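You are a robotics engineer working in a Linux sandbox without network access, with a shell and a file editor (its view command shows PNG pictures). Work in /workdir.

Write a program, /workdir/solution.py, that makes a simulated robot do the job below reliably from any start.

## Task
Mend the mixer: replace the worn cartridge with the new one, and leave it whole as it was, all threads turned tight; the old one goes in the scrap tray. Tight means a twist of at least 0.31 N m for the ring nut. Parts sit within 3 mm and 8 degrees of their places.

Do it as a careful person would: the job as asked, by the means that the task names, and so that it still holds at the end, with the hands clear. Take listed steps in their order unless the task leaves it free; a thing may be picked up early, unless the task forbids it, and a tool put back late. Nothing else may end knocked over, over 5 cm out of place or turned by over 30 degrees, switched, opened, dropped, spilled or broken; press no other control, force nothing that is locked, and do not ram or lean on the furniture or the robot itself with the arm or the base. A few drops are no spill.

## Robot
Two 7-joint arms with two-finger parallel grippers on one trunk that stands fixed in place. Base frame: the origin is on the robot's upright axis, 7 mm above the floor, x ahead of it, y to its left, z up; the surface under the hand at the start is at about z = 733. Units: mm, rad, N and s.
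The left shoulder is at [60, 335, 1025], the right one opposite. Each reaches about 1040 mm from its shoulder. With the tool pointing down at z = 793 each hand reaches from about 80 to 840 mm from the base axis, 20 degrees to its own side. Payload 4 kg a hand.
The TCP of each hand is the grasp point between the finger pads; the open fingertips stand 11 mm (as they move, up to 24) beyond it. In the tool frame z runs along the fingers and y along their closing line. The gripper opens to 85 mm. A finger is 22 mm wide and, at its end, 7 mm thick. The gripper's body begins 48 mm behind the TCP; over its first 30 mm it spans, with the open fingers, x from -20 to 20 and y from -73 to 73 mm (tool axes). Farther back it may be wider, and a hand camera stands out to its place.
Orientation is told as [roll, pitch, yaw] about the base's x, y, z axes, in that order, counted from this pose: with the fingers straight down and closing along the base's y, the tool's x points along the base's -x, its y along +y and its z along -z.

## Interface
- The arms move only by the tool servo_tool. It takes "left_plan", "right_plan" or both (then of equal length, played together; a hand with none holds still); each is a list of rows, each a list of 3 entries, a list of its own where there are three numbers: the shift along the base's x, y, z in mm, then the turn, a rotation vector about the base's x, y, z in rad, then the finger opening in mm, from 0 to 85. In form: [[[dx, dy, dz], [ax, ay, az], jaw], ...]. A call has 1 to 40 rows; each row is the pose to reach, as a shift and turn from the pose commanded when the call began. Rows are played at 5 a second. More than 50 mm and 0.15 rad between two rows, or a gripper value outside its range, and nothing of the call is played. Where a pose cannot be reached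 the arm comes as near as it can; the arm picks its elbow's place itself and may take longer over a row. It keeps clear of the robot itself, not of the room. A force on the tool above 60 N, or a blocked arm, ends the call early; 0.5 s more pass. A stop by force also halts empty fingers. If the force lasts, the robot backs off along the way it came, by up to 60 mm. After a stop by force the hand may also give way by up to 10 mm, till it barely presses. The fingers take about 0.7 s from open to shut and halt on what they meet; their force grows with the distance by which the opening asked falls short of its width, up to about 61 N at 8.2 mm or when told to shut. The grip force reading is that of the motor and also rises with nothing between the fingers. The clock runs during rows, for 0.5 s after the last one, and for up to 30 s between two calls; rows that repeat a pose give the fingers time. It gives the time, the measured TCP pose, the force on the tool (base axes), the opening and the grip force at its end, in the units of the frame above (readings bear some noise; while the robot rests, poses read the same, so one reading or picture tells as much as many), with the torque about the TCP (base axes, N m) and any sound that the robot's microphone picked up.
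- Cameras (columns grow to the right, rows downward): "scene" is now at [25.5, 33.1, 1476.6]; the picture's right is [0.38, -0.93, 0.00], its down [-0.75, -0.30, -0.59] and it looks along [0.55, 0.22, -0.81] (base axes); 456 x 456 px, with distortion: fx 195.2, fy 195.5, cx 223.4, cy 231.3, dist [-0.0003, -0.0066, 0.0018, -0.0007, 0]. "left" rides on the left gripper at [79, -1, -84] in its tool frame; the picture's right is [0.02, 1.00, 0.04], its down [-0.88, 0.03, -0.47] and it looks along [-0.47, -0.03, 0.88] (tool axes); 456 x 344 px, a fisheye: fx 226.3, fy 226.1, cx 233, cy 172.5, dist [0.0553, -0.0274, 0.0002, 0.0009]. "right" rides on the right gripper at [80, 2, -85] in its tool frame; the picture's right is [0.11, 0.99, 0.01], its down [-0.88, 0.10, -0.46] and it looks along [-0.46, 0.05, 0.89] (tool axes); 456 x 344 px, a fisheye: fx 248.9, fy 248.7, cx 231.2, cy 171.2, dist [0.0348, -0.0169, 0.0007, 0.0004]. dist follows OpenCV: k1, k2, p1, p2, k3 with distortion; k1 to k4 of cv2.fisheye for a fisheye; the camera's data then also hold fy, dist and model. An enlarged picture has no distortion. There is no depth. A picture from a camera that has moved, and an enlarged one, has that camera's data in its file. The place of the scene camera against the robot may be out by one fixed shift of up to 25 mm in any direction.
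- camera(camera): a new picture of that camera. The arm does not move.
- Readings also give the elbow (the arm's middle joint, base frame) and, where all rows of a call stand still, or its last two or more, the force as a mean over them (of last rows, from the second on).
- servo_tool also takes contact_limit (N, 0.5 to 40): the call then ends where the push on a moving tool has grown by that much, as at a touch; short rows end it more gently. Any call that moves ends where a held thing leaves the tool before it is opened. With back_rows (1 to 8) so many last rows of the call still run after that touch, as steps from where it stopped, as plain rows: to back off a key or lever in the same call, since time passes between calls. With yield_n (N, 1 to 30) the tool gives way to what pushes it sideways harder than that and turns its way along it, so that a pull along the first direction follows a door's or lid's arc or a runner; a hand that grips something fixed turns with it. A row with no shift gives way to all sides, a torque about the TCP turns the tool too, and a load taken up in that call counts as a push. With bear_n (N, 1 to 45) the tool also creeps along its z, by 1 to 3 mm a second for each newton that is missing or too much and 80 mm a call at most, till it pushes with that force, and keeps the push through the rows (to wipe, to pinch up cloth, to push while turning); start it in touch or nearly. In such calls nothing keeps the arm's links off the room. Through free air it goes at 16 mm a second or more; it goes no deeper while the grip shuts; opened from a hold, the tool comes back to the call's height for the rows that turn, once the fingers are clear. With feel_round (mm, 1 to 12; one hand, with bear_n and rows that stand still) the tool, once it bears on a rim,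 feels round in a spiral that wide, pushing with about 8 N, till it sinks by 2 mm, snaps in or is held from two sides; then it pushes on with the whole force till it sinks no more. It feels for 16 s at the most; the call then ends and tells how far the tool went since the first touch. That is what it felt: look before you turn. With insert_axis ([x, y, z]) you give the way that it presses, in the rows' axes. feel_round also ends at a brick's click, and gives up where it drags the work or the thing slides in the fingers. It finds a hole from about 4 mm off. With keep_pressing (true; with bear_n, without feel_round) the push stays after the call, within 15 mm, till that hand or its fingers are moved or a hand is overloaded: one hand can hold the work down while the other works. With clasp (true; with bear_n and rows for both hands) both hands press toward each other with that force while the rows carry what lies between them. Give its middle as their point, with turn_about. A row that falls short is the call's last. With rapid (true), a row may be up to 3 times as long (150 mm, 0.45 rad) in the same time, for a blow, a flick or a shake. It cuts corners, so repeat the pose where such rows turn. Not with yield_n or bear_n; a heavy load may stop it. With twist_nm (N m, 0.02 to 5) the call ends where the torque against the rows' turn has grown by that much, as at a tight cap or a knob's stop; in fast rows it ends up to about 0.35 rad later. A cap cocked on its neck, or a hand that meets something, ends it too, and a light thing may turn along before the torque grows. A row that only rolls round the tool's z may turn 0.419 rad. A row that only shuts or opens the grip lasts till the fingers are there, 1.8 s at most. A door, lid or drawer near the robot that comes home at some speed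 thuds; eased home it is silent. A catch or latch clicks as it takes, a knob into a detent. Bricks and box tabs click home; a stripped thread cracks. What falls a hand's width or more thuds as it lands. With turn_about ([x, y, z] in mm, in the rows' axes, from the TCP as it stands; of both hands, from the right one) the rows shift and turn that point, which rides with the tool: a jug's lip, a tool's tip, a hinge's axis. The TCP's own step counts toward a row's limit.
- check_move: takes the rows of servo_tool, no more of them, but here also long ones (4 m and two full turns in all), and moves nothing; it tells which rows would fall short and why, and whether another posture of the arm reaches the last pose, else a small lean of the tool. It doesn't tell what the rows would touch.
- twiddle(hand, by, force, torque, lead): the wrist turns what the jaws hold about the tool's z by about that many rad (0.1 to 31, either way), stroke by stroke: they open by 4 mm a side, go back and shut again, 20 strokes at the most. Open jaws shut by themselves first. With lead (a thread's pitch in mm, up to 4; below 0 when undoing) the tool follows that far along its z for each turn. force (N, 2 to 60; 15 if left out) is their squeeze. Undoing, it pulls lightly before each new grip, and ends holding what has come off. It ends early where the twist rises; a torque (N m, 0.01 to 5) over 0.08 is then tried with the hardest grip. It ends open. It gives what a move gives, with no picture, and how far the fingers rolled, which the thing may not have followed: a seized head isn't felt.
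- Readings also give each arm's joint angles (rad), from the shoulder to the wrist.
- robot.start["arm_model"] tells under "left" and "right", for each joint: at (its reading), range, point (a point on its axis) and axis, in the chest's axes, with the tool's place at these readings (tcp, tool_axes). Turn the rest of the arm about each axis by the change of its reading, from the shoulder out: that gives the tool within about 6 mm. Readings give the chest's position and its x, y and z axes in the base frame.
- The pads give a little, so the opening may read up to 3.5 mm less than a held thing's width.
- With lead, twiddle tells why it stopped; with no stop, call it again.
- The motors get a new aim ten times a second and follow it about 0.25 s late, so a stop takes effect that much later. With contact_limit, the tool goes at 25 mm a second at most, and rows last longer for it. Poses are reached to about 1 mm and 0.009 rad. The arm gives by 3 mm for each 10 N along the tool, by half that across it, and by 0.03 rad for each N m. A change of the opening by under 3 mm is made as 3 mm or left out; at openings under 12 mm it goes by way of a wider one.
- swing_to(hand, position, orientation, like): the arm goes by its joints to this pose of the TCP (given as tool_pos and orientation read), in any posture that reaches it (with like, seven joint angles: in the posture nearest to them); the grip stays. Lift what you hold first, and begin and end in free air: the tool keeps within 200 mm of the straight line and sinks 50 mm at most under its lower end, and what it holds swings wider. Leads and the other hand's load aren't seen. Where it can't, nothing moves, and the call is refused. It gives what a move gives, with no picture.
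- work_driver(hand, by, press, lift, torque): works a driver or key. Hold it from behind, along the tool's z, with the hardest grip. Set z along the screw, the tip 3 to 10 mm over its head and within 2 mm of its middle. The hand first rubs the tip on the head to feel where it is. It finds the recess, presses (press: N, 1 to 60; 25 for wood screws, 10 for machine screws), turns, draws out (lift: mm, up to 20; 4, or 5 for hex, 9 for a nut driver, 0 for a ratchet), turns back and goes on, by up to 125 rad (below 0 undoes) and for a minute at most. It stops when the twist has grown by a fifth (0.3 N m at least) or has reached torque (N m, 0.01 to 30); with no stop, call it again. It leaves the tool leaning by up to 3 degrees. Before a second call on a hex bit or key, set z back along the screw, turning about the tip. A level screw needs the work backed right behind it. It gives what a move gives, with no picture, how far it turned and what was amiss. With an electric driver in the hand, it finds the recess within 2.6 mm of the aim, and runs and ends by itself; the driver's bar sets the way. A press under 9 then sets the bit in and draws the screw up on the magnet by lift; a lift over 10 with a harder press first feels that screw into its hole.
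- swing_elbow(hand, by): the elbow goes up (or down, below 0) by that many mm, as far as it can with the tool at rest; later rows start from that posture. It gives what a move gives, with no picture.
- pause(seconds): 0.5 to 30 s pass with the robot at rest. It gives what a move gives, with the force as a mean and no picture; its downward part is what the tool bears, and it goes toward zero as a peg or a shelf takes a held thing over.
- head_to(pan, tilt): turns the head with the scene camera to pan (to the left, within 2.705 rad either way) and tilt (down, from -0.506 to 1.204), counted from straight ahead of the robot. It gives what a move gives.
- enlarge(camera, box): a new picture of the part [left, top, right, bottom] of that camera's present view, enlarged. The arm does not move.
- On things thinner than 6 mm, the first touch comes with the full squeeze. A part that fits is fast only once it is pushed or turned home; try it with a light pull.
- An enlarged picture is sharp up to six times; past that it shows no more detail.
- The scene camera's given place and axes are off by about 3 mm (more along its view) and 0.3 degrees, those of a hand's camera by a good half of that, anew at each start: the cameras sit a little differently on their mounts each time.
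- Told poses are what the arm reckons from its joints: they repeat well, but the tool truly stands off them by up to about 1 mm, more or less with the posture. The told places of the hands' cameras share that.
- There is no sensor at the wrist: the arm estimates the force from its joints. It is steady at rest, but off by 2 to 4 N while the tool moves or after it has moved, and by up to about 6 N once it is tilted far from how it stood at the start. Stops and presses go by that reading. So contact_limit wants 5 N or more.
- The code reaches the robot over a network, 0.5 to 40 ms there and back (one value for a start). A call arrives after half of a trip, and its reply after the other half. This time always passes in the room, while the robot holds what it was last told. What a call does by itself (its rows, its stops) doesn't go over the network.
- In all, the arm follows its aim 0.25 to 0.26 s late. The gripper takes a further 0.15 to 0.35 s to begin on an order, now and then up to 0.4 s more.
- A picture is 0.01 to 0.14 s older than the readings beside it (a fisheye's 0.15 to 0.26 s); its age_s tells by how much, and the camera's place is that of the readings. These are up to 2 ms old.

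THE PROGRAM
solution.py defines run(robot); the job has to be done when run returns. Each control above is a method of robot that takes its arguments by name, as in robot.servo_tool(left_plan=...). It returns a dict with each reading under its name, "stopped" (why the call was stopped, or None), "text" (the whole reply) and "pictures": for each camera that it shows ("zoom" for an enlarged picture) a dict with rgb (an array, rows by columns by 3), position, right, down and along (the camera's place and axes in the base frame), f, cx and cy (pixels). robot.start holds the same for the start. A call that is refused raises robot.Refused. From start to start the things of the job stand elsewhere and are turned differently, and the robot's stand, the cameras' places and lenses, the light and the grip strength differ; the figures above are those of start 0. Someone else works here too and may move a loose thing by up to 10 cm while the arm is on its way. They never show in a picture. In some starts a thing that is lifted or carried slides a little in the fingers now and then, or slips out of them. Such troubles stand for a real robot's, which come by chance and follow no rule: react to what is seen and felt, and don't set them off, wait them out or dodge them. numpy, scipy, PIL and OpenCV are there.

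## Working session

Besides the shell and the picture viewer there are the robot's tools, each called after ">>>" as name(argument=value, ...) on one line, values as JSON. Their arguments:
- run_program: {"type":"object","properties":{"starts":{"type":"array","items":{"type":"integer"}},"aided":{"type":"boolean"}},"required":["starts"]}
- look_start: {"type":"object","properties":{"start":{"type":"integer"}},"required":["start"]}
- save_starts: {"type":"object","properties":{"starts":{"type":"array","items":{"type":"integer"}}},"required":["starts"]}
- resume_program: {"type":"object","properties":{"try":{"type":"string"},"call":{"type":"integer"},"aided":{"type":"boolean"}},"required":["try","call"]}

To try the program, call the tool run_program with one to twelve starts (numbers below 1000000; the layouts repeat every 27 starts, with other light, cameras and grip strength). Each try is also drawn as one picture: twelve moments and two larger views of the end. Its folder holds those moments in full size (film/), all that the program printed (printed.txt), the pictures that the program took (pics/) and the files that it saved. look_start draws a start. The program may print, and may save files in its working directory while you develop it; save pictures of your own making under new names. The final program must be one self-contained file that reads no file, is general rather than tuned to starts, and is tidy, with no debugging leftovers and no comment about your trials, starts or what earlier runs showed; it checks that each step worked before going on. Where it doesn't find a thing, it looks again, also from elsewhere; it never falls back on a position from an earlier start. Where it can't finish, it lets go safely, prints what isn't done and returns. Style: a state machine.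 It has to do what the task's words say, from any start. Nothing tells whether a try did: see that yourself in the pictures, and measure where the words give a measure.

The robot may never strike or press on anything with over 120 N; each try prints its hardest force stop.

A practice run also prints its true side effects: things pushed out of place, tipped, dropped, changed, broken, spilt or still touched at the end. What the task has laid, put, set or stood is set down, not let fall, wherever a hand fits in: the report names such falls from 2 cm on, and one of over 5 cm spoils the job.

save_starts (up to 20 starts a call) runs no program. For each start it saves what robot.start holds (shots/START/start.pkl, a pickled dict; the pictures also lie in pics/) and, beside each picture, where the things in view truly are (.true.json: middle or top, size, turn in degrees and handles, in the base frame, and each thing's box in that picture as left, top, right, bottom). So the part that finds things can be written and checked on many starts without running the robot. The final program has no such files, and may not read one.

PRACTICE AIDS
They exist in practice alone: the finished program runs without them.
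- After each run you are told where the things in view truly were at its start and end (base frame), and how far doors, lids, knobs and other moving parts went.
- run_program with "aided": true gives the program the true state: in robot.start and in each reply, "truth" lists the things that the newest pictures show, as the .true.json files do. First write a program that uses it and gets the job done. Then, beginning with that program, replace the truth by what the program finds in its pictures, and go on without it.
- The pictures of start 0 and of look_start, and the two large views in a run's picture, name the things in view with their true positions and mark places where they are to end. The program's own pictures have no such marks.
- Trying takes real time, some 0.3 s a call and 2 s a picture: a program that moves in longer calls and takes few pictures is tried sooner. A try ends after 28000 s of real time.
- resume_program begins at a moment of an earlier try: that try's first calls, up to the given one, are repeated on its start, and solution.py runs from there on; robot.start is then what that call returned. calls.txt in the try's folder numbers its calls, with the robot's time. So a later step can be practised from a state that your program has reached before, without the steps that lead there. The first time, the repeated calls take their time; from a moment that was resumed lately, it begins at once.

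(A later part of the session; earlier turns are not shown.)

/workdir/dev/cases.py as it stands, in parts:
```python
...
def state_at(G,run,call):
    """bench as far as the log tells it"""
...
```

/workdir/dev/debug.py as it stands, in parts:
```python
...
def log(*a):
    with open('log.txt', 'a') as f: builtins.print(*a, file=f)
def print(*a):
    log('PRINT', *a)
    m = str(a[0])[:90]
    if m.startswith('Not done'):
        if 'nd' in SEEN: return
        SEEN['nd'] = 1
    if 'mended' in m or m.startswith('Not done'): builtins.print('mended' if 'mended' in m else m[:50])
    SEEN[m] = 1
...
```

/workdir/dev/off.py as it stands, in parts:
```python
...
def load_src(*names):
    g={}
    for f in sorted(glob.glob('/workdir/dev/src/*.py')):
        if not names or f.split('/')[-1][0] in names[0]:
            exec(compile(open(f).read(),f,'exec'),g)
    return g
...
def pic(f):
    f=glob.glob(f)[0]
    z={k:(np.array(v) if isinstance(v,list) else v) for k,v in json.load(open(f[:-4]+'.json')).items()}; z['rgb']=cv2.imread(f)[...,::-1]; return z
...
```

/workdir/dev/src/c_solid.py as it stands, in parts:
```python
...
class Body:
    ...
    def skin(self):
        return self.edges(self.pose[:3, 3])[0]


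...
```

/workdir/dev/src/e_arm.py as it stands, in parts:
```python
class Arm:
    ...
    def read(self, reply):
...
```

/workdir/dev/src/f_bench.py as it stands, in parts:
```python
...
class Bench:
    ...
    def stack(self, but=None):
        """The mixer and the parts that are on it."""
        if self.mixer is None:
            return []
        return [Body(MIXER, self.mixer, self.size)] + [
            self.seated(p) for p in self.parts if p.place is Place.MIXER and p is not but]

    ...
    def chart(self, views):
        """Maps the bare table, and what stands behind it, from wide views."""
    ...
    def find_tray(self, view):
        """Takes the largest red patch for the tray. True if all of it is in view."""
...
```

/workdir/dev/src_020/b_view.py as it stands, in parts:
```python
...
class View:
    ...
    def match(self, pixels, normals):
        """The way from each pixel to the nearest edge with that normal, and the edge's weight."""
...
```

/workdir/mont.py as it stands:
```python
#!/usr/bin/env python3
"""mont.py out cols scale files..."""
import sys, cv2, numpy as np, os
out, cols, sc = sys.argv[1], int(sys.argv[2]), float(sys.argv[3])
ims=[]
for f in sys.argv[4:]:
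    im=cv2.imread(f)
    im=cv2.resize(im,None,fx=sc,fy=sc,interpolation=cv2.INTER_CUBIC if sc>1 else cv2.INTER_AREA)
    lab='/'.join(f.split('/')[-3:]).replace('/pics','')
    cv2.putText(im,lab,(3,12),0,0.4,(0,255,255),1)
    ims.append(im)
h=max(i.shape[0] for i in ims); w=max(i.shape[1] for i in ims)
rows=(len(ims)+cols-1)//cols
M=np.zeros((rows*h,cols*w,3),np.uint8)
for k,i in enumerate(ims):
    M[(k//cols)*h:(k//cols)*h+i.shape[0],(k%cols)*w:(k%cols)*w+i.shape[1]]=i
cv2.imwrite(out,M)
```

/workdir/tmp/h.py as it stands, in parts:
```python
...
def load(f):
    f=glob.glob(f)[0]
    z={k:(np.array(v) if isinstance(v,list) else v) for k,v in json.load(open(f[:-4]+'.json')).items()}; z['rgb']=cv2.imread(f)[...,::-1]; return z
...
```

```bash
cd /workdir && sed -n '/#208 /,/#390 /p' runs/026_start33/log.txt | grep -v "fit \|enlarge\|camera" | grep -v "      T [^n]" | sed 's/ q .*\(STOP\|{\)/ \1/; s/servo //; s/ F .* gap/ gap/; s/{.stops so far.: .[0-9]*.}//' | cut -c1-200 | awk 'NR<=150'
```

```text
 #208 r t359.4 3x[0.0 0.0 -5.0|0.00 0.00 0.00|39]  -> 539.9 -279.7 818.1 | 0.000 0.004 -0.902 gap 38.9 q 0.7 0.9 1.0 1.7 -0.8 1.0 2.8  
 #209 r t360.9 5x[-0.0 -0.1 -22.4|-0.00 -0.00 -0.00|39] {'contact_limit': 10} -> 540.4 -280.4 795.6 | 0.002 0.004 -0.902 gap 38.9 q 0.6 0.9 0.9 1.7 -0.8 1.0 2.9  
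 #211 r t364.4 2x[0.0 0.0 0.0|0.00 0.00 0.00|0]  -> 540.2 -280.3 795.8 | 0.002 0.004 -0.902 gap 23.2 q 0.6 0.9 0.9 1.7 -0.8 1.0 2.9  
== lift new cartridge call 211 t 364.4 cpu 57 size 1.0141 level 734.2
 #212 r t366.5 8x[0.0 0.0 46.0|0.00 0.00 0.00|0]  -> 540.2 -280.3 842.5 | 0.000 0.004 -0.900 gap 23.2 q 0.7 0.8 1.0 1.7 -0.8 1.1 2.8  
      T new cartridge [539.0, -279.0, 817.0] 128.0 0 [780.0, 853.0]
== choose new cartridge call 213 t 366.5 cpu 57 size 1.0141 level 734.2
 #215 r t368.5 6x[0.0 0.0 84.9|0.00 0.00 0.00|0]  -> 539.8 -280.2 927.4 | 0.000 0.004 -0.902 gap 23.2 q 0.7 0.7 1.1 1.6 -0.6 1.2 2.7  
      T new cartridge [539.0, -279.0, 902.0] 128.0 0 [865.0, 938.0]
 #216 r t371.0 21x[46.0 88.9 -0.3|-0.00 0.00 -1.85|0]  -> 564.4 -233.5 926.1 | -0.003 -0.002 -1.871 gap 0.0 {'heard': 'thud'}
      T new cartridge [511.0, -281.0, 751.0] 141.0 90 [730.0, 772.0]
PRINT Setback in FIT: stopped in row 11 (right hand): the held thing left the tool; the commanded pose is now the measured one
== recover new cartridge call 216 t 371.0 cpu 57 size 1.0141 level 734.2
 #217 r t372.6 2x[0.0 0.0 0.0|0.00 0.00 0.00|39]  -> 564.4 -233.8 926.1 | -0.002 -0.002 -1.869 gap 38.9 q 0.8 0.9 1.3 1.5 -0.8 1.4 1.7  
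      T new cartridge [497.0, -270.0, 750.0] 141.0 90 [725.0, 775.0]
 #218 r t374.1 5x[0.0 0.0 46.0|0.00 0.00 0.00|39]  -> 564.2 -233.6 972.6 | -0.002 -0.002 -1.869 gap 38.9 q 0.8 0.8 1.3 1.4 -0.8 1.5 1.7  
== find new cartridge call 218 t 374.1 cpu 57 size 1.0141 level 734.2
 #220 r t376.1 7x[0.0 0.0 102.1|0.00 0.00 0.00|85]  -> 564.3 -233.6 1074.4 | -0.002 -0.003 -1.871 gap 85.3 q 0.8 0.7 1.3 1.1 -0.7 1.7 1.6  
 #221 r t379.8 16x[-0.1 0.2 -0.1|-0.00 -0.00 -1.36|85]  -> 564.1 -233.3 1074.0 | -0.002 -0.002 3.049 gap 85.3 q 0.8 0.8 1.5 1.1 -0.8 1.8 0.3  
 #222 r t383.5 16x[-0.0 0.2 0.1|-0.00 -0.00 -1.36|85]  -> 564.5 -233.0 1074.3 | -0.003 0.000 1.695 gap 85.3 q 0.8 0.8 1.5 1.1 -0.8 1.8 -1.0  
== inspect new cartridge call 224 t 383.5 cpu 64 size 1.0141 level 734.2
 #226 r t394.7 17x[-31.2 -15.6 0.0|-0.00 0.00 1.52|85]  -> 533.0 -248.4 1074.1 | -0.002 0.003 -3.075 gap 85.3 q 0.8 0.6 1.2 1.3 -0.5 1.6 0.4  
 #227 r t398.8 18x[-31.1 -15.7 0.1|-0.00 0.00 1.52|85]  -> 501.9 -264.2 1074.5 | 0.007 0.000 -1.557 gap 85.3 q 0.7 0.4 0.8 1.4 -0.3 1.5 1.7  
 #228 r t401.6 11x[0.1 0.0 -255.3|-0.00 0.00 0.00|85]  -> 501.3 -264.8 818.9 | 0.002 0.000 -1.550 gap 85.3 q 0.6 0.7 0.6 1.8 -0.6 0.8 2.0  
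 #231 r t405.6 17x[0.2 0.2 0.1|0.00 0.00 -1.44|85]  -> 502.8 -264.0 818.8 | 0.002 0.003 -2.991 gap 85.3 q 0.8 0.8 1.0 1.8 -0.8 1.0 0.8  
 #232 r t409.5 17x[-0.3 -0.0 0.1|0.00 0.00 -1.44|85]  -> 501.9 -264.3 819.3 | -0.003 0.003 1.850 gap 85.3 q 0.9 1.0 1.3 1.9 -1.1 1.2 -0.5  
== choose new cartridge call 233 t 409.5 cpu 72 size 1.0141 level 734.2
== pick_up new cartridge call 233 t 409.5 cpu 72 size 1.0141 level 734.2
 #235 r t420.6 12x[8.8 10.6 0.0|0.00 0.00 -0.96|50]  -> 510.9 -253.9 819.0 | -0.003 -0.003 0.889 gap 50.5 q 0.9 1.1 1.4 1.8 -1.2 1.3 -1.4  
 #236 r t421.5 2x[-0.1 0.1 -4.0|-0.00 0.00 -0.00|50]  -> 511.2 -253.2 814.6 | -0.002 -0.003 0.889 gap 50.5 q 0.9 1.1 1.4 1.8 -1.2 1.3 -1.4  
 #238 r t424.1 3x[0.0 -0.4 -5.0|-0.00 0.00 -0.00|50]  -> 510.9 -253.9 810.1 | 0.004 -0.002 0.883 gap 50.5 q 0.9 1.1 1.4 1.8 -1.2 1.3 -1.4  
 #239 r t425.2 3x[0.1 0.0 -13.4|-0.00 -0.00 0.00|50] {'contact_limit': 10} -> 511.1 -254.3 797.0 | 0.004 0.000 0.883 gap 50.5 q 0.9 1.1 1.4 1.8 -1.2 1.3 -1.4  
 #241 r t427.7 3x[0.0 0.0 -5.0|0.00 0.00 0.00|50]  -> 510.8 -254.0 792.0 | 0.004 0.000 0.883 gap 50.5 q 0.9 1.2 1.4 1.8 -1.2 1.3 -1.4  
 #242 r t429.3 5x[0.1 0.1 -22.8|-0.00 -0.00 0.00|50] {'contact_limit': 10} -> 510.7 -253.9 768.4 | 0.004 0.000 0.883 gap 50.5 q 0.9 1.2 1.4 1.8 -1.2 1.3 -1.4  
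 #244 r t432.4 2x[0.0 0.0 0.0|0.00 0.00 0.00|0]  -> 510.7 -254.1 768.6 | -0.002 -0.002 0.892 gap 33.6 q 0.9 1.2 1.4 1.8 -1.3 1.3 -1.4  
== lift new cartridge call 244 t 432.4 cpu 76 size 1.0141 level 734.2
 #245 r t434.6 8x[0.0 0.0 46.0|0.00 0.00 0.00|0]  -> 510.7 -253.9 815.0 | -0.002 -0.003 0.892 gap 33.6 q 0.9 1.1 1.4 1.8 -1.2 1.3 -1.4  
      T new cartridge [497.0, -270.0, 796.0] 141.0 90 [771.0, 821.0]
== choose new cartridge call 246 t 434.6 cpu 77 size 1.0141 level 734.2
== hand_over new cartridge call 246 t 434.6 cpu 77 size 1.0141 level 734.2
 #247 r t438.2 13x[0.0 0.0 294.3|0.00 0.00 0.00|0]  -> 510.7 -253.7 1109.0 | -0.002 -0.003 0.890 gap 33.6 q 0.9 0.7 1.6 1.3 -0.7 1.8 -1.8  
      T new cartridge [497.0, -269.0, 1090.0] 141.0 90 [1065.0, 1115.0]
 #248 swing r t443.0   -> 437.6 -536.8 1099.7 | -0.002 -0.004 0.944 gap 33.6 q -0.5 0.3 0.0 1.4 -0.0 1.5 -1.7  
      T new cartridge [425.0, -553.0, 1081.0] 144.0 90 [1056.0, 1106.0]
 #249 l t443.9 2x[0.0 0.0 0.0|0.00 0.00 0.00|85]  -> 437.2 536.5 1100.3 | -0.002 0.002 1.943 gap 85.3 q -0.5 0.3 0.1 1.4 -0.0 1.5 1.7  
 #250 swing l t448.2   -> 480.0 139.9 1054.5 | 1.571 0.003 -3.140 gap 85.3 q -0.4 0.8 -0.2 1.9 -1.3 1.6 1.1  
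 #251 swing r t455.9   -> 480.4 -46.7 1071.7 | 0.002 -0.007 -1.572 gap 33.6 q 0.2 0.6 -0.7 1.1 0.3 1.6 0.7  
      T new cartridge [481.0, -26.0, 1053.0] -1.0 90 [1028.0, 1078.0]
 #252 l t457.7 6x[0.8 -90.4 -0.7|-0.00 0.00 -0.00|85]  -> 480.4 49.9 1053.6 | 1.571 -0.002 3.136 gap 85.3 q -0.3 0.8 -0.3 1.9 -1.4 1.4 1.1  
      T new cartridge [480.0, -26.0, 1053.0] -1.0 90 [1028.0, 1078.0]
 #254 l t463.2 16x[-0.2 -48.7 0.5|0.01 1.54 -0.01|85] {'contact_limit': 12} -> 480.2 0.9 1053.4 | 1.557 -1.538 -3.140 gap 85.3 q -0.1 0.8 -0.3 1.9 -1.5 1.4 -0.4  
      T new cartridge [480.0, -25.0, 1053.0] -1.0 90 [1028.0, 1078.0]
 #255 l t465.5 2x[0.0 0.0 0.0|0.00 0.00 0.00|0]  -> 480.1 1.1 1053.9 | 1.537 -1.536 -3.123 gap 23.2 q -0.1 0.8 -0.3 1.9 -1.5 1.4 -0.4  
      T new cartridge [481.0, -26.0, 1053.0] -1.0 90 [1028.0, 1078.0]
 #256 r t467.2 2x[0.0 0.0 0.0|0.00 0.00 0.00|85]  -> 480.1 -46.0 1072.0 | 0.003 -0.007 -1.569 gap 85.3 q 0.2 0.6 -0.7 1.1 0.3 1.6 0.7  
      T new cartridge [481.0, -26.0, 1053.0] 0.0 90 [1028.0, 1078.0]
 #257 r t469.8 7x[-0.3 1.0 140.0|0.00 0.00 0.00|85]  -> 479.8 -45.5 1213.0 | 0.003 -0.005 -1.569 gap 85.3 q 0.5 0.6 -0.3 0.5 0.2 2.1 0.9  
 #258 swing r t473.0   -> 437.3 -536.8 1099.8 | 0.000 0.000 -1.939 gap 85.3 q -0.5 0.3 0.0 1.4 -0.0 1.5 1.7  
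 #259 l t474.5 5x[0.0 0.0 55.0|0.00 0.00 0.00|0]  -> 480.3 1.2 1108.9 | 1.684 -1.539 3.017 gap 23.2 q -0.2 0.7 -0.3 1.9 -1.5 1.4 -0.6  
      T new cartridge [481.0, -26.0, 1108.0] -1.0 90 [1083.0, 1133.0]
 #260 swing l t478.4   -> 487.5 353.9 1054.0 | 0.014 -0.365 -1.335 gap 0.0 {'heard': 'thud'}
      T new cartridge [498.0, 306.0, 770.0] 94.0 0 [734.0, 807.0]
PRINT Setback in HAND_OVER: the new cartridge slipped out of the fingers
== recover new cartridge call 260 t 478.4 cpu 79 size 1.0141 level 734.2
 #261 l t480.0 2x[0.0 0.0 0.0|0.00 0.00 0.00|39]  -> 488.5 351.2 1053.0 | 0.014 -0.367 -1.337 gap 38.9 q -0.3 0.3 -0.0 1.6 -0.4 1.3 -1.4  
== find new cartridge call 261 t 480.0 cpu 79 size 1.0141 level 734.2
 #263 l t481.3 4x[0.0 0.0 20.2|0.00 0.00 0.00|85]  -> 488.0 351.3 1073.4 | 0.014 -0.367 -1.337 gap 85.3 q -0.3 0.3 -0.0 1.5 -0.4 1.4 -1.4  
 #264 l t483.1 6x[5.5 -18.7 0.8|0.36 0.07 -0.16|85]  -> 493.9 333.3 1073.6 | 0.005 -0.005 -1.497 gap 85.3 q -0.0 0.3 -0.0 1.4 0.0 1.4 -1.6  
 #265 l t484.0 2x[-0.2 -0.3 0.3|0.00 0.00 0.00|85]  -> 493.6 332.6 1075.0 | -0.002 -0.004 -1.495 gap 85.3 q -0.0 0.3 -0.0 1.4 0.0 1.4 -1.6  
 #268 l t485.7 5x[6.4 -52.6 0.0|0.00 -0.00 -0.12|85]  -> 499.9 280.2 1074.2 | -0.003 -0.002 -1.613 gap 85.3 q 0.0 0.3 -0.1 1.4 0.0 1.4 -1.7  
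 #271 l t488.2 9x[191.5 0.6 0.0|0.00 -0.00 0.04|85]  -> 691.3 281.2 1074.0 | -0.003 0.002 -1.580 gap 85.3 q 0.1 0.9 -0.0 0.3 0.0 1.9 -1.6  
== inspect new cartridge call 273 t 488.2 cpu 86 size 1.0141 level 734.2
 #275 l t498.0 9x[-193.4 23.1 0.0|-0.00 -0.00 -0.18|85]  -> 497.3 304.0 1074.1 | 0.003 0.005 -1.754 gap 85.3 q -0.0 0.3 -0.1 1.4 0.0 1.4 -1.5  
 #276 l t500.7 11x[0.3 0.0 -242.1|-0.00 0.00 -0.00|85]  -> 497.9 304.2 832.0 | -0.002 -0.002 -1.759 gap 85.3 q -0.0 0.6 -0.1 1.8 0.1 0.7 -1.5  
 #279 l t504.7 17x[0.0 -0.0 0.0|-0.00 -0.00 -1.44|85]  -> 497.7 303.4 831.9 | 0.002 -0.004 3.081 gap 85.3 q -0.3 0.6 -0.5 1.8 0.4 0.8 -0.4  
 #280 l t508.7 17x[0.1 0.3 0.1|-0.00 -0.00 -1.44|85]  -> 498.2 303.8 832.4 | -0.002 0.000 1.641 gap 85.3 q -0.5 0.8 -0.9 1.8 0.7 0.9 0.8  
== choose new cartridge call 281 t 508.7 cpu 95 size 1.0141 level 734.2
== pick_up new cartridge call 281 t 508.7 cpu 95 size 1.0141 level 734.2
 #282 l t520.0 12x[0.0 0.0 277.0|0.00 0.00 0.00|85]  -> 497.8 303.9 1109.8 | -0.003 0.000 1.641 gap 85.3 q -0.6 0.5 -1.1 1.3 0.4 1.6 1.1  
 #283 swing l t523.6   -> 437.5 535.9 1100.3 | -0.002 0.000 1.938 gap 85.3 q -0.5 0.3 -0.0 1.4 0.0 1.5 1.7  
 #285 r t530.6 32x[14.9 780.9 0.0|0.30 -0.04 0.44|39]  -> 452.9 244.6 1099.0 | -0.002 0.295 -1.494 gap 39.1 q 0.8 0.9 -0.4 0.2 0.1 1.7 0.7  
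 #286 r t533.5 12x[44.8 54.3 -256.5|0.00 -0.00 0.00|39]  -> 497.3 299.1 843.0 | -0.001 0.300 -1.494 gap 39.1 q 0.8 1.2 -0.3 0.6 0.1 1.2 0.7  
 #288 r t537.0 3x[0.5 -0.1 -5.0|0.00 -0.00 -0.00|39]  -> 497.3 298.8 838.6 | 0.000 0.300 -1.494 gap 39.1 q 0.8 1.2 -0.3 0.6 0.1 1.2 0.7  
 #289 r t538.1 3x[0.3 -0.0 -13.9|-0.00 -0.00 0.00|39] {'contact_limit': 10} -> 498.3 299.3 823.9 | 0.000 0.300 -1.494 gap 39.1 q 0.8 1.2 -0.3 0.6 0.1 1.2 0.7  
 #291 r t541.4 3x[0.0 0.0 -5.0|0.00 0.00 0.00|39]  -> 498.5 298.7 819.2 | 0.000 0.300 -1.494 gap 39.1 q 0.8 1.2 -0.3 0.6 0.1 1.1 0.7  
 #292 r t542.9 5x[-0.3 0.0 -22.5|-0.00 -0.00 0.00|39] {'contact_limit': 10} -> 498.1 299.3 796.7 | 0.000 0.300 -1.494 gap 39.1 q 0.8 1.2 -0.3 0.6 0.1 1.1 0.7  
 #294 r t546.7 2x[0.0 0.0 0.0|0.00 0.00 0.00|0]  -> 498.1 298.9 797.1 | -0.001 0.300 -1.494 gap 23.2 q 0.8 1.2 -0.3 0.6 0.1 1.1 0.7  
      T new cartridge [497.0, 306.0, 770.0] 94.0 0 [734.0, 807.0]
== lift new cartridge call 294 t 546.7 cpu 101 size 1.0141 level 734.2
 #295 r t548.8 8x[0.0 0.0 46.0|0.00 0.00 0.00|0]  -> 498.1 298.6 843.9 | 0.000 0.300 -1.494 gap 23.2 q 0.8 1.2 -0.3 0.5 0.1 1.2 0.7  
      T new cartridge [498.0, 306.0, 817.0] 94.0 0 [781.0, 854.0]
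== choose new cartridge call 296 t 548.8 cpu 102 size 1.0141 level 734.2
== park new cartridge call 296 t 548.8 cpu 102 size 1.0141 level 734.2
      T new cartridge [498.0, 306.0, 817.0] 94.0 0 [780.0, 853.0]
 #298 r t551.2 8x[-54.5 -163.7 0.0|0.00 0.01 0.52|0]  -> 443.4 135.5 843.9 | 0.002 0.307 -0.967 gap 0.0 STOP stopped in row 8 (right hand): the held thing left the tool; 
      T new cartridge [407.0, 133.0, 751.0] 130.0 90 [732.0, 769.0]
PRINT Setback in PARK: stopped in row 8 (right hand): the held thing left the tool; the commanded pose is now the measured one
== recover new cartridge call 298 t 551.2 cpu 102 size 1.0141 level 734.2
 #299 r t552.8 2x[0.0 0.0 0.0|0.00 0.00 0.00|39]  -> 443.3 135.5 843.6 | 0.000 0.307 -0.967 gap 38.9 q 0.5 0.9 -0.5 1.3 0.2 1.0 1.3  
      T new cartridge [407.0, 132.0, 751.0] 130.0 90 [731.0, 770.0]
 #300 r t554.3 5x[0.0 0.0 46.0|0.00 0.00 0.00|39]  -> 443.1 135.1 890.3 | 0.000 0.307 -0.967 gap 38.9 q 0.5 0.9 -0.6 1.2 0.1 1.1 1.3  
== find new cartridge call 300 t 554.3 cpu 102 size 1.0141 level 734.2
 #301 r t556.8 10x[0.0 0.0 219.3|0.00 0.00 0.00|39]  -> 443.2 135.1 1109.0 | 0.000 0.307 -0.967 gap 38.9 q 0.6 0.8 -0.6 0.6 0.1 1.7 1.2  
 #302 swing r t560.2   -> 437.4 -536.5 1100.2 | 0.004 0.000 -1.937 gap 38.9 q -0.5 0.3 -0.0 1.4 0.0 1.5 1.7  
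 #304 l t566.2 27x[2.8 -395.2 0.0|-0.00 0.00 2.38|85]  -> 440.2 141.1 1099.9 | 0.000 0.000 -1.964 gap 85.3 q 0.4 0.3 -0.0 1.4 0.0 1.5 -1.6  
 #305 l t567.5 4x[0.0 -0.2 -25.9|-0.00 0.00 0.00|85]  -> 440.7 140.9 1074.4 | 0.000 0.000 -1.965 gap 85.3 q 0.4 0.3 -0.0 1.4 0.0 1.4 -1.6  
== inspect new cartridge call 307 t 567.5 cpu 109 size 1.0141 level 734.2
 #309 l t575.8 4x[-25.1 -4.6 0.0|0.00 0.00 -0.24|85]  -> 415.2 136.3 1074.3 | 0.003 0.000 -2.199 gap 85.3 q 0.4 0.2 -0.1 1.5 0.0 1.4 -1.5  
 #310 l t578.5 11x[0.1 -0.0 -252.9|0.00 0.00 -0.00|85]  -> 415.1 136.0 820.9 | 0.001 0.000 -2.199 gap 85.3 q 0.5 0.5 -0.1 2.0 0.1 0.6 -1.5  
 #313 l t582.5 17x[0.1 0.1 0.3|0.00 0.00 -1.44|85]  -> 415.5 135.7 822.1 | -0.002 -0.002 2.643 gap 85.3 q 0.2 0.6 -0.5 1.9 0.4 0.7 -0.4  
 #314 l t586.4 17x[-0.0 0.3 -0.3|-0.00 0.00 -1.44|85]  -> 415.8 136.7 821.3 | -0.003 0.000 1.204 gap 85.3 q -0.1 0.7 -0.8 1.9 0.8 0.8 0.7  
== choose new cartridge call 315 t 586.4 cpu 116 size 1.0141 level 734.2
== pick_up new cartridge call 315 t 586.4 cpu 116 size 1.0141 level 734.2
 #317 l t596.2 7x[8.2 9.0 0.0|0.00 0.00 -0.50|50]  -> 424.2 145.4 821.3 | 0.000 0.002 0.700 gap 50.5 q -0.2 0.8 -1.0 1.9 0.9 0.9 1.2  
 #318 l t597.3 3x[-0.2 0.0 -5.9|0.00 -0.00 0.00|50]  -> 423.9 145.4 815.9 | 0.000 0.000 0.702 gap 50.5 q -0.2 0.8 -1.0 1.9 0.9 0.9 1.2  
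 #320 l t599.9 3x[0.4 0.2 -5.0|0.00 -0.00 0.00|50]  -> 424.1 145.9 810.5 | 0.000 0.002 0.702 gap 50.5 q -0.1 0.8 -1.0 1.9 0.9 0.9 1.2  
 #321 l t601.0 3x[0.1 -0.1 -13.6|0.00 -0.00 0.00|50] {'contact_limit': 10} -> 424.0 145.3 796.7 | 0.002 0.002 0.710 gap 50.5 q -0.1 0.8 -0.9 1.9 0.9 0.8 1.1  
 #323 l t603.5 3x[0.0 0.0 -5.0|0.00 0.00 0.00|50]  -> 424.2 145.7 791.9 | 0.002 0.000 0.709 gap 50.5 q -0.1 0.8 -0.9 1.9 0.9 0.8 1.1  
 #324 l t605.1 5x[0.0 -0.0 -22.6|-0.00 -0.00 -0.00|50] {'contact_limit': 10} -> 423.5 145.9 769.3 | 0.001 0.000 0.702 gap 50.5 q -0.1 0.9 -0.9 2.0 1.0 0.8 1.1  
 #326 l t608.4 2x[0.0 0.0 0.0|0.00 0.00 0.00|0]  -> 423.9 145.8 769.6 | 0.001 0.000 0.702 gap 36.5 q -0.1 0.9 -0.9 2.0 1.0 0.8 1.1  
      T new cartridge [408.0, 132.0, 751.0] 130.0 90 [731.0, 770.0]
== lift new cartridge call 326 t 608.4 cpu 120 size 1.0141 level 734.2
 #327 l t610.6 8x[0.0 0.0 46.0|0.00 0.00 0.00|0]  -> 424.3 145.6 815.4 | 0.001 0.000 0.702 gap 36.5 q -0.1 0.8 -1.0 1.9 0.9 0.9 1.2  
      T new cartridge [409.0, 132.0, 797.0] 130.0 90 [777.0, 816.0]
      T new cartridge [409.0, 131.0, 797.0] 130.0 90 [777.0, 816.0]
== choose new cartridge call 328 t 610.6 cpu 121 size 1.0141 level 734.2
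== hand_over new cartridge call 328 t 610.6 cpu 121 size 1.0141 level 734.2
 #329 l t613.1 13x[0.0 0.0 293.8|0.00 0.00 0.00|0]  -> 424.2 146.0 1057.6 | 0.002 0.004 0.700 gap 22.3 {'heard': 'thud'}
      T new cartridge [370.0, 109.0, 750.0] 129.0 90 [731.0, 770.0]
PRINT Setback in HAND_OVER: stopped in row 9 (left hand): the held thing left the tool; the commanded pose is now the measured one
== recover new cartridge call 329 t 613.1 cpu 121 size 1.0141 level 734.2
== choose new cartridge call 329 t 613.1 cpu 121 size 1.0141 level 734.2
== hand_over new cartridge call 329 t 613.1 cpu 121 size 1.0141 level 734.2
 #330 l t614.6 5x[0.0 0.0 51.6|0.00 0.00 0.00|0]  -> 424.4 145.6 1109.6 | 0.002 0.004 0.700 gap 0.0 q -0.3 0.5 -1.3 1.4 0.5 1.6 1.5  
 #331 swing l t618.6   -> 437.1 536.3 1099.6 | 0.002 0.002 1.946 gap 0.0 q -0.5 0.3 0.0 1.4 -0.0 1.5 1.7  
 #332 r t620.4 2x[0.0 0.0 0.0|0.00 0.00 0.00|85]  -> 437.5 -536.4 1100.2 | 0.004 -0.002 -1.937 gap 85.3 q -0.5 0.3 -0.0 1.4 0.0 1.5 1.7  
 #333 swing r t624.8   -> 479.8 -139.8 1054.4 | -1.571 -0.004 3.141 gap 85.3 q -0.4 0.8 -0.2 1.9 -1.3 1.6 1.1  
 #334 swing l t628.0   -> 478.5 45.8 1073.3 | 0.002 -0.004 1.572 gap 0.0 q 0.4 0.5 -0.4 1.1 0.2 1.5 0.8  
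 #335 r t628.9 2x[0.0 0.0 0.0|0.00 0.00 0.00|85]  -> 479.7 -139.9 1054.5 | -1.571 -0.004 3.141 gap 85.3 q -0.4 0.8 -0.2 1.9 -1.3 1.6 1.1  
 #336 r t631.0 8x[-0.1 -140.0 -0.0|0.00 0.00 0.00|85]  -> 479.4 -280.4 1054.5 | -1.569 -0.004 3.140 gap 85.3 q -0.6 0.8 -0.1 1.7 -1.1 1.8 1.0  
 #337 r t632.5 5x[0.0 0.0 54.9|0.00 0.00 0.00|85]  -> 479.2 -279.8 1108.9 | -1.569 -0.004 3.141 gap 85.3 q -0.7 0.7 -0.2 1.7 -1.1 1.8 0.8  
 #338 swing r t641.1   -> 437.0 -536.1 1099.7 | -0.002 0.000 0.941 gap 85.3 q -0.5 0.3 -0.0 1.4 0.0 1.5 -1.7  
 #339 swing l t644.5   -> 437.1 536.7 1100.5 | 0.000 0.000 1.943 gap 0.0 q -0.5 0.3 -0.0 1.4 0.0 1.5 1.7  
PRINT Setback in HAND_OVER: the new cartridge slipped out of the fingers
== recover new cartridge call 339 t 644.5 cpu 121 size 1.0141 level 734.2
 #340 l t646.0 2x[0.0 0.0 0.0|0.00 0.00 0.00|50]  -> 437.3 536.5 1100.3 | 0.000 0.000 1.943 gap 49.6 q -0.5 0.3 -0.0 1.4 0.0 1.5 1.7  
== find new cartridge call 340 t 646.0 cpu 121 size 1.0141 level 734.2
 #342 l t647.2 3x[-4.3 14.8 0.0|0.00 -0.00 0.09|85]  -> 433.2 550.9 1099.8 | 0.000 -0.002 2.035 gap 85.3 q -0.5 0.3 0.0 1.3 -0.0 1.5 1.6  
 #343 l t648.5 4x[-0.2 0.3 -25.9|-0.00 -0.00 0.00|85]  -> 432.9 551.0 1074.4 | 0.000 -0.002 2.035 gap 85.3 q -0.5 0.3 0.0 1.4 -0.0 1.4 1.6  
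 #346 l t650.4 6x[67.2 8.8 0.0|-0.00 -0.00 -0.05|85]  -> 500.1 560.0 1073.6 | 0.004 -0.002 1.982 gap 85.3 q -0.5 0.5 -0.0 1.2 0.0 1.5 1.6  
```

```bash
cd /workdir && python mont.py tmp/a.png 3 1 runs/026_start39/fit_145.jpg runs/026_start39/fit_150.jpg $(ls runs/026_start30/fit_1[23]*.jpg | sed -n '2,3p') $(ls runs/026_start39/pics/*_{left,right}.png | sort | sed -n '3,5p'); ls runs/026_start39/pics | head -30; grep -A3 "#12[89] \|#13[0-9] " runs/026_start30/log.txt | grep "fit\|T worn\|enlarge"
```

```text
000_left.json
000_left.png
000_right.json
000_right.png
000_scene.json
000_scene.png
001_zoom.json
001_zoom.png
002_zoom.json
002_zoom.png
003_zoom.json
003_zoom.png
004_zoom.json
004_zoom.png
007_right.json
007_right.png
008_left.json
008_left.png
009_right.json
009_right.png
011_zoom.json
011_zoom.png
019_zoom.json
019_zoom.png
024_zoom.json
024_zoom.png
027_zoom.json
027_zoom.png
033_zoom.json
033_zoom.png
 #131 enlarge
    fit see_mixer sup 0.54 d [ 0.6  -0.13  1.73] deg [-0.03  0.04 -0.05] at [697.5   66.5  744.62] yaw -95.7 cpu 0.3
    fit see_mounted sup 0.40 d [-0.09  0.69  3.27] deg [-0.07  0.23 -0.67] at [698.21  66.61 817.2 ] yaw -96.4 cpu 0.2
 #137 enlarge
    fit see_mixer sup 0.52 d [-0.49  0.08 -1.05] deg [-0.12 -0.13  0.08] at [697.43  66.68 743.57] yaw -95.6 cpu 0.2
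    fit see_mounted sup 0.55 d [ 0.82 -0.22  1.59] deg [-0.01  0.26 -0.02] at [697.4   66.29 814.47] yaw -95.6 cpu 0.2
 #141 enlarge
    fit see_mixer sup 0.54 d [ 0.18 -0.24  1.43] deg [ 0.09 -0.08 -0.17] at [697.58  66.57 744.99] yaw -95.8 cpu 0.3
```

View /workdir/tmp/a.png

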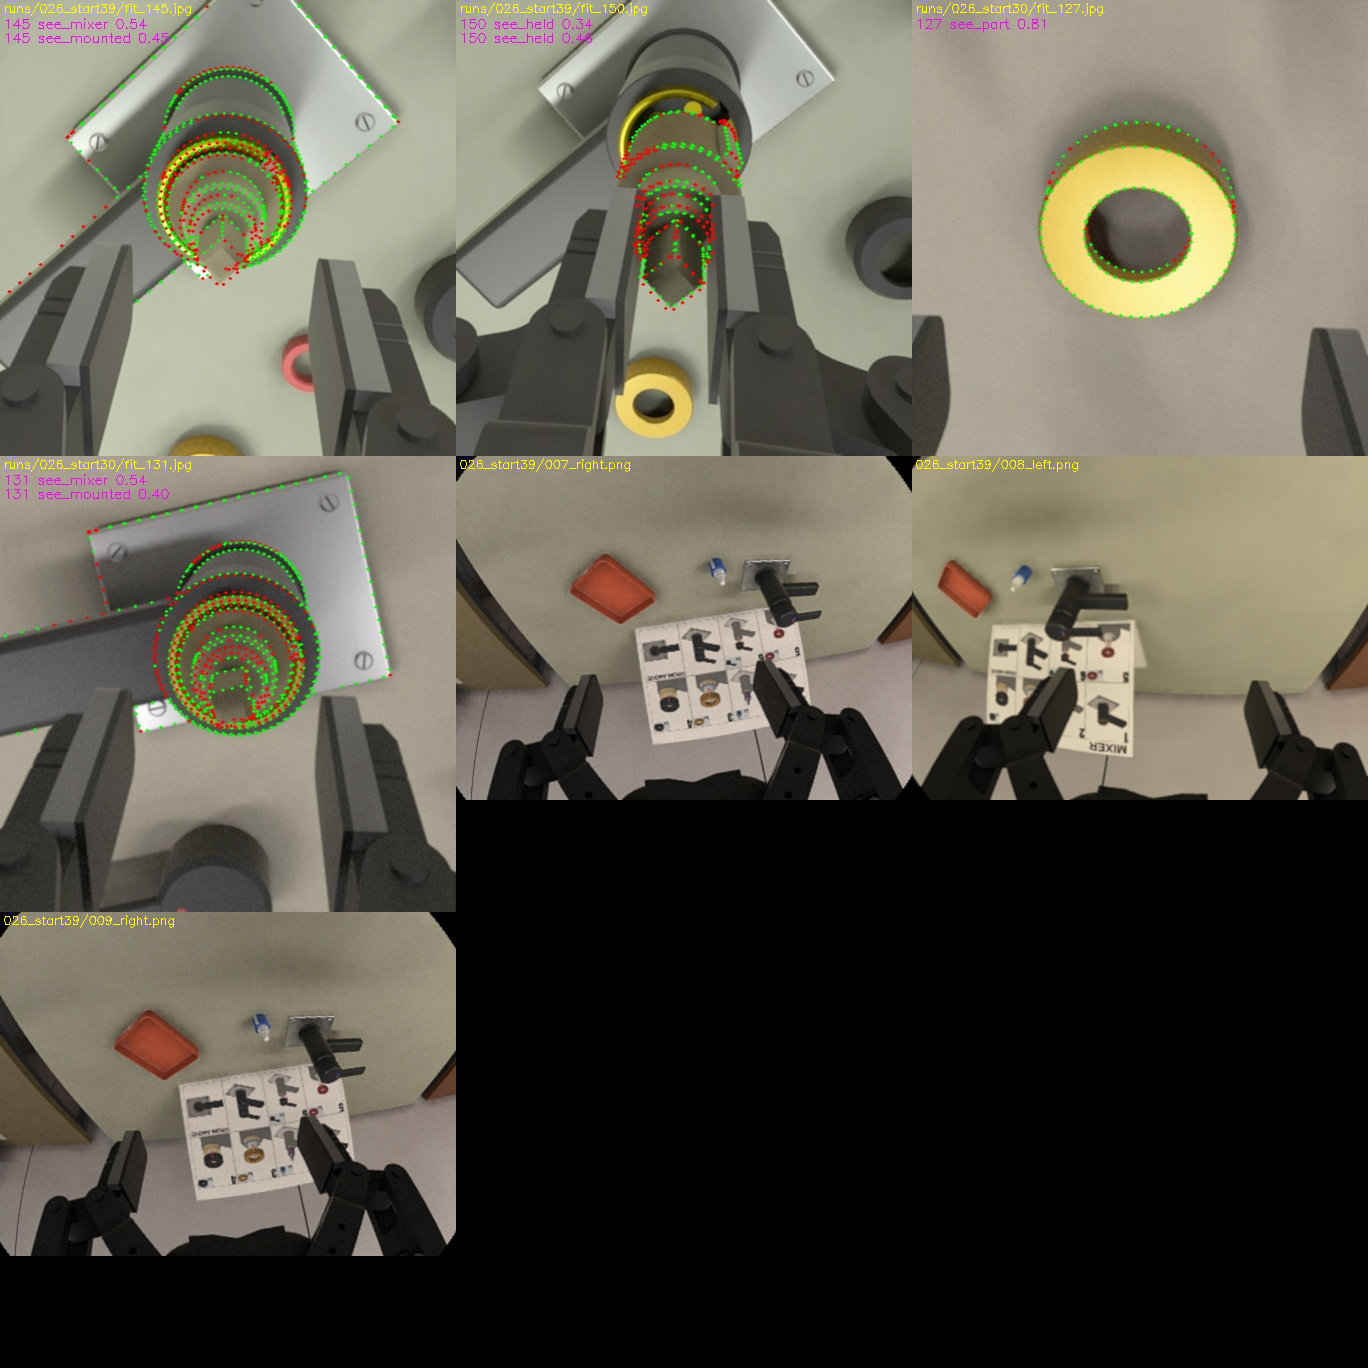

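```bash
cd /workdir && cat dev/off.py dev/cases.py | head -120; grep -n "lean\|fallen\|LEAN" dev/src_020/g_plan.py | head -30
```

```text
"""offline helpers"""
import glob, json, pickle, sys, time
def load_src(*names):
    g={}
    for f in sorted(glob.glob('/workdir/dev/src/*.py')):
        if not names or f.split('/')[-1][0] in names[0]:
            exec(compile(open(f).read(),f,'exec'),g)
    return g
import numpy as np, cv2
np.set_printoptions(precision=2,suppress=True,linewidth=160)
def pic(f):
    f=glob.glob(f)[0]
    z={k:(np.array(v) if isinstance(v,list) else v) for k,v in json.load(open(f[:-4]+'.json')).items()}; z['rgb']=cv2.imread(f)[...,::-1]; return z
def draw(G, view, bodies, others=(), edges=False, k=1, text=''):
    im=(255*(view.rgb[...,::-1]/255)**0.65).astype(np.uint8).copy()
    if edges:
        place,w,near=view.edges
        for p in place[np.unique(near)]: im[int(round(min(p[1],im.shape[0]-1))),int(round(min(p[0],im.shape[1]-1)))]=(255,255,0)
    im=cv2.resize(im,None,fx=k,fy=k,interpolation=cv2.INTER_CUBIC)
    if bodies:
      for v,P,n,sc in G['Outline']([view],bodies,np.eye(4),others).samples:
        uv=v.project(P); way,w=v.match(uv,n)
        for p,d in zip(uv,np.linalg.norm(way,axis=1)):
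            cv2.circle(im,tuple(np.rint(((p+.5)*k-.5)*8).astype(int)),9,(0,255,0) if d<max(1.5,0.35*sc) else (0,0,255),-1,cv2.LINE_AA,3)
    if text: cv2.putText(im,text,(3,14),0,0.45,(0,0,0),3); cv2.putText(im,text,(3,14),0,0.45,(0,255,255),1)
    return im
def sheet(ims,cols,f='/workdir/tmp/a.png',k=1):
    h=max(i.shape[0] for i in ims); w=max(i.shape[1] for i in ims)
    M=np.zeros((-(-len(ims)//cols)*h,cols*w,3),np.uint8)
    for j,i in enumerate(ims): M[(j//cols)*h:(j//cols)*h+i.shape[0],(j%cols)*w:(j%cols)*w+i.shape[1]]=i
    cv2.imwrite(f,cv2.resize(M,None,fx=k,fy=k,interpolation=cv2.INTER_AREA) if k!=1 else M)
def refine(G, cases, make, p, sig, rounds=(1.2,0.9,0.7,0.5,0.4,0.4), show=True):
    """cases: dicts(views, key, pose, size, spread, others); make(p,key)->build. Joint fit of shape numbers p and the poses."""
    from scipy.spatial import cKDTree
    names=[k for k in p if sig.get(k,1)>0]; p0=dict(p); S=np.array([sig.get(k,1) for k in names])
    for c in cases: c.setdefault('gone',np.zeros(7))
    for tol in rounds:
        N=len(names)+7*len(cases); H=np.eye(N); b=np.zeros(N); b[:len(names)]=np.array([p0[k]-p[k] for k in names])/S
        for i,c in enumerate(cases):
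            sp=np.append(c['spread'],np.zeros(7-len(c['spread']))); o=len(names)+7*i
            b[o:o+7]=-c['gone']/np.maximum(sp,1e-9)
            B=make(p,c['key'])(c['pose'],c['size'])
            Bs=[make({**p,k:p[k]+0.01},c['key'])(c['pose'],c['size']) for k in names]
            for v,P,n,sc in G['Outline'](c['views'],B,c['pose'],c.get('others',())).samples:
                W=G['apply'](c['pose'],P); uv=v.project(W); way,w=v.match(uv,n); t=max(tol*sc,2)
                w=w*np.maximum(1-(np.linalg.norm(way,axis=1)/t)**2,0)**2/t**2*4
                J=np.zeros((N,len(P)))
                for j,Bk in enumerate(Bs):
                    Q=np.concatenate([x.edges(v.eye)[0] for x in Bk]); d,ix=cKDTree(Q).query(W)
                    J[j]=((v.project(Q[ix])-uv)*n).sum(1)/0.01*S[j]*(d<0.05)
                for j in range(7):
                    st=np.zeros(7); st[j]=1e-4
                    J[o+j]=((v.project(G['apply'](c['pose']@G['step_pose'](st[:6]),P*(1+st[6])))-uv)*n).sum(1)*1e4*sp[j]
                H+=(J*w)@J.T; b+=(J*w)@(way*n).sum(1)
        x=np.linalg.solve(H,b)
        for j,k in enumerate(names): p[k]+=x[j]*S[j]
        for i,c in enumerate(cases):
            st=x[len(names)+7*i:][:7]*np.append(c['spread'],np.zeros(7-len(c['spread'])))
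            c['pose']=c['pose']@G['step_pose'](st[:6]); c['size']*=1+st[6]; c['gone']=c['gone']+st
    sd=np.sqrt(np.diag(np.linalg.inv(H)))[:len(names)]*S
    if show: print({k:(round(float(p[k]),2),round(float(s),2)) for k,s in zip(names,sd)})
    return p
import sys,re; sys.path.insert(0,'/workdir/dev')
from off import *; from picmap import picmap
ATTR={'lever':'lever','stop ring':'ring','dome cover':'dome','ring nut':'nut','worn cartridge':'worn','new cartridge':'new'}
def state_at(G,run,call):
    """bench as far as the log tells it"""
    b=G['Bench'](); T={}
    for l in open(f'/workdir/runs/{run}/log.txt'):
        m=re.match(r' +fit see_mixer.* at \[(.*?)\] yaw (\S+)',l)
        if m: b.mixer=G['upright'](list(map(float,m.group(1).split())),np.radians(float(m.group(2))))
        m=re.match(r' +T scrap tray \[(.*?)\] (\S+)',l)
        if m: T=(list(map(float,m.group(1).split(','))),float(m.group(2)))
        m=re.match(r'== (\w+) (.*) call (\d+).*size (\S+) level (\S+)',l)
        if m:
            b.size,b.level=float(m.group(4)),float(m.group(5)); part=getattr(b,ATTR[m.group(2)])
            if m.group(1)=='lift': part.place=G['Place'].UNKNOWN
            if m.group(1)=='let_go': part.place=G['Place'].MIXER
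            if int(m.group(3))>=call: break
    if T: b.tray=G['Body'](G['tray_shape'](142,110),G['upright']((*T[0][:2],b.level),np.radians(T[1])))
    return b,part
def views_after(G,run,call,n):
    pm=picmap(run); return [G['View'](pic(pm[k])) for k in [k for k in pm if k>call][:n]]
def aim(view,z):
    d=view.pose[:3,:3]@np.append((view.size/2-view.centre)/view.focal,1); return view.eye+d*(z-view.eye[2])/d[2]
55:        for twist, lean in grid(self.TURNS, around(0.9, 0.15)):
57:                lifted = point + (11 - PAD_CORNER) * abs(math.sin(lean)) * UP
58:                tool = tool_pose(lifted, heading(pose) + math.pi + twist, lean) @ shift(z=-depth)
59:                yield 0.4 * abs(twist) + 8 * abs(lean), inv(pose) @ tool
```

```bash
cd /workdir && cat > dev/t_tray.py <<'E'
from cases import *
G=load_src('abcdefg')
run=sys.argv[1]
b,part=state_at(G,run,int(sys.argv[2]))
for p in b.parts[:5]: p.place=G['Place'].MIXER
d=f'/workdir/runs/{run}/pics/'
fs=sorted(f for f in glob.glob(d+'0[01][0-9]_*t.png') if '000_' not in f); print(fs)
views=[]
for f in fs:
    z=pic(f); side=f.split('_')[-1][:-4]
    p0=pic(d+f'000_{side}.png'); v=G['View'](z)
    cam=v.pose
    tool=G['tool_pose']((470,cam[1,3],1100),0,0.4)
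    v.screens=[G['Body'](G['gripper_shape'](85),tool)]; views.append(v)
print(b.tray.pose[:3,3], b.find_tray(views[-1]), b.tray.pose[:3,3], b.tray.shape[0].outline)
b.chart(views)
im=np.dstack([np.clip(b.bare*4,0,255),np.clip(b.back*2+60,0,255)*0,(b.back<0)*255]).astype(np.uint8)
for body in [b.tray]+b.stack():
    for p in body.skin():
        i,j=np.rint((p[:2]-b.LOW)/5).astype(int); im[i,j]=(0,255,0)
cv2.imwrite('/workdir/tmp/a.png',cv2.resize(im[::-1,::-1],None,fx=3,fy=3,interpolation=0))
E
cd dev && python t_tray.py 026_start39 150
```

```text
['/workdir/runs/026_start39/pics/007_right.png', '/workdir/runs/026_start39/pics/008_left.png', '/workdir/runs/026_start39/pics/009_right.png']
[ 708.  -160.   733.7] True [929.84 931.14 733.7 ] [[-73.98 -95.24]
 [ 73.98 -95.24]
 [ 73.98  95.24]
 [-73.98  95.24]]
```

View /workdir/tmp/a.png

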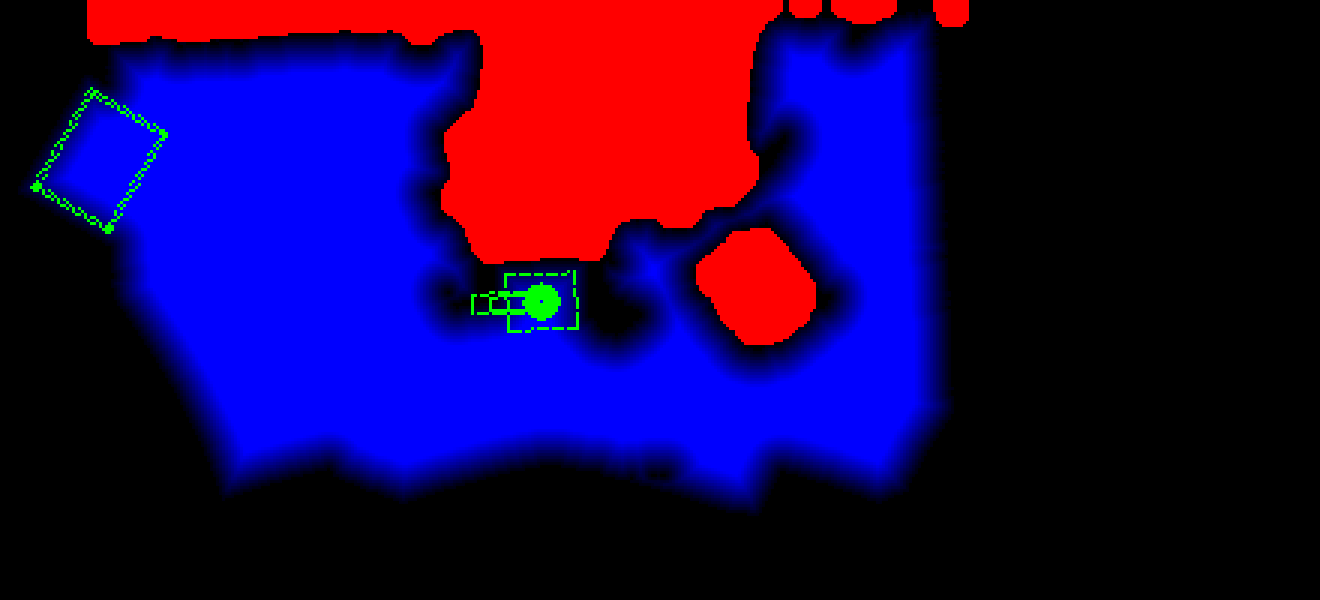

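```bash
cd /workdir && cat > slips.py <<'E'
import re,glob,sys,collections
car=collections.Counter(); sl=collections.Counter()
for d in sorted(sum((glob.glob(f'runs/{r}*') for r in sys.argv[1:]),[])):
    try: L=open(d+'/log.txt').read().split('\n')
    except: continue
    out=''; held=False; t=0
    for l in L:
        m=re.match(r'== (\w+) (.*) call (\d+) t (\S+)',l)
        if m:
            st,part=m.group(1),m.group(2)
            if st=='lift': held=True; t0=float(m.group(4)); car[part]+=1; out+=' '+part[0]+part.split()[-1][0]
            if st in('let_go','screw','snap','pick_up','take_off','find'): held=False
        m=re.match(r' #\d+ \w+ . t(\S+)',l)
        if m: t=float(m.group(1))
        if l.startswith('DROP'): held=False
        if held and ('left the tool' in l or re.search(r'gap 0\.\d ',l)): sl[part]+=1; held=False; out+=f'!OUT({t-t0:.0f}s)'
        m=re.match(r' +fit see_held sup (\S+) d \[(.*?)\] deg \[(.*?)\]',l)
        if m and float(m.group(1))>0.5:
            v=list(map(float,m.group(2).split())); a=list(map(float,m.group(3).split()))
            if abs(v[2])>2.5 or abs(a[1])>3: 
                s=f'~({v[2]:.0f},{a[1]:.0f}d)'
                if not out.endswith(s): out+=s
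    print(d[5:],out)
print({k:(sl[k],car[k]) for k in car})
E
python slips.py 016 017 020 026; python - <<'E'
import json,glob
s=set()
for f in sorted(glob.glob('/workdir/shots/*/pics/*scene.true.json')):
    j=json.load(open(f)); j=j if isinstance(j,list) else j.get('things',j)
    for x in j:
        if 'tray' in x['name'] and 'size' in x: s.add(tuple(x['size']))
print(sorted(s))
E
```

```text
016_start9  ll sr dc rn wc nc rn dc sr ll
017_start0 
017_start1  ll sr dc rn wc
017_start10 
017_start11  ll sr dc rn wc
017_start12  ll sr dc rn~(3,0d) wc
017_start2  ll sr!OUT(6s) dc rn wc
017_start3 
017_start4  ll sr dc rn wc
017_start5  ll sr dc~(5,0d) rn wc
017_start6 
017_start7  ll sr dc~(3,0d) rn~(-3,0d) wc nc rn~(-5,2d) rn rn dc sr ll
017_start8  ll~(-1,4d) sr~(-4,-2d) dc rn wc
020_start0  ll sr dc rn wc nc rn dc sr ll
020_start1  ll sr dc rn wc wc~(-3,-0d) nc nc nc nc~(-3,-3d) nc nc nc!OUT(6s)
020_start10  ll sr dc rn wc nc rn dc sr ll
020_start11  ll sr dc rn wc nc rn dc sr ll
020_start12  ll sr dc rn wc nc rn dc sr ll
020_start13  ll sr dc rn wc~(-4,-0d) nc rn rn dc sr ll
020_start2  ll sr dc rn~(-3,1d) wc!OUT(6s)
020_start3  ll sr dc rn wc nc rn dc sr ll
020_start4  ll sr dc rn wc nc rn dc sr ll
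020_start5  ll sr dc rn!OUT(5s) wc nc rn
020_start6  ll sr dc rn wc nc nc rn dc sr~(4,-3d)~(6,-2d) ll
020_start8  ll sr dc rn wc wc!OUT(4s) wc nc rn dc sr!OUT(4s) sr~(-3,-2d) ll
026_start27  ll sr dc rn wc~(-3,1d) nc rn dc~(7,0d)~(7,1d) sr ll
026_start28  ll sr dc rn wc wc nc rn dc sr ll
026_start29  ll sr dc rn wc wc nc!OUT(1s) nc nc rn!OUT(2s) rn dc~(7,0d) sr ll
026_start30  ll sr dc rn wc nc nc nc nc
026_start31  ll sr dc rn wc nc rn dc sr ll
026_start32  ll sr dc rn wc wc nc rn dc sr ll
026_start33  ll sr dc rn!OUT(9s) wc nc nc!OUT(7s) nc!OUT(46s) nc!OUT(4s) nc!OUT(5s) nc!OUT(9s)
026_start35  ll sr dc rn wc~(-3,0d) wc nc rn dc sr ll
026_start37  ll sr dc rn wc nc rn dc sr ll
026_start38  ll sr dc rn wc nc rn dc sr ll
026_start39  ll!OUT(4s) sr dc rn wc
026_start40  ll sr dc rn wc wc nc rn dc~(3,0d) sr ll
{'lever': (1, 53), 'stop ring': (2, 54), 'dome cover': (0, 53), 'ring nut': (3, 58), 'worn cartridge': (2, 41), 'new cartridge': (7, 41)}
[(105.0, 144.0), (106.0, 147.0), (107.0, 148.0), (109.0, 154.0), (111.0, 141.0), (111.0, 150.0, 27.0), (111.0, 155.0), (112.0, 153.0, 30.0), (112.0, 154.0, 27.0), (113.0, 145.0), (113.0, 153.0), (115.0, 160.0, 26.0), (116.0, 144.0), (117.0, 138.0), (117.0, 147.0, 29.0), (117.0, 162.0, 28.0), (118.0, 154.0), (119.0, 147.0), (119.0, 159.0, 27.0), (122.0, 143.0), (122.0, 150.0), (122.0, 150.0, 28.0), (124.0, 160.0, 30.0), (128.0, 149.0, 29.0), (128.0, 156.0, 26.0)]
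```

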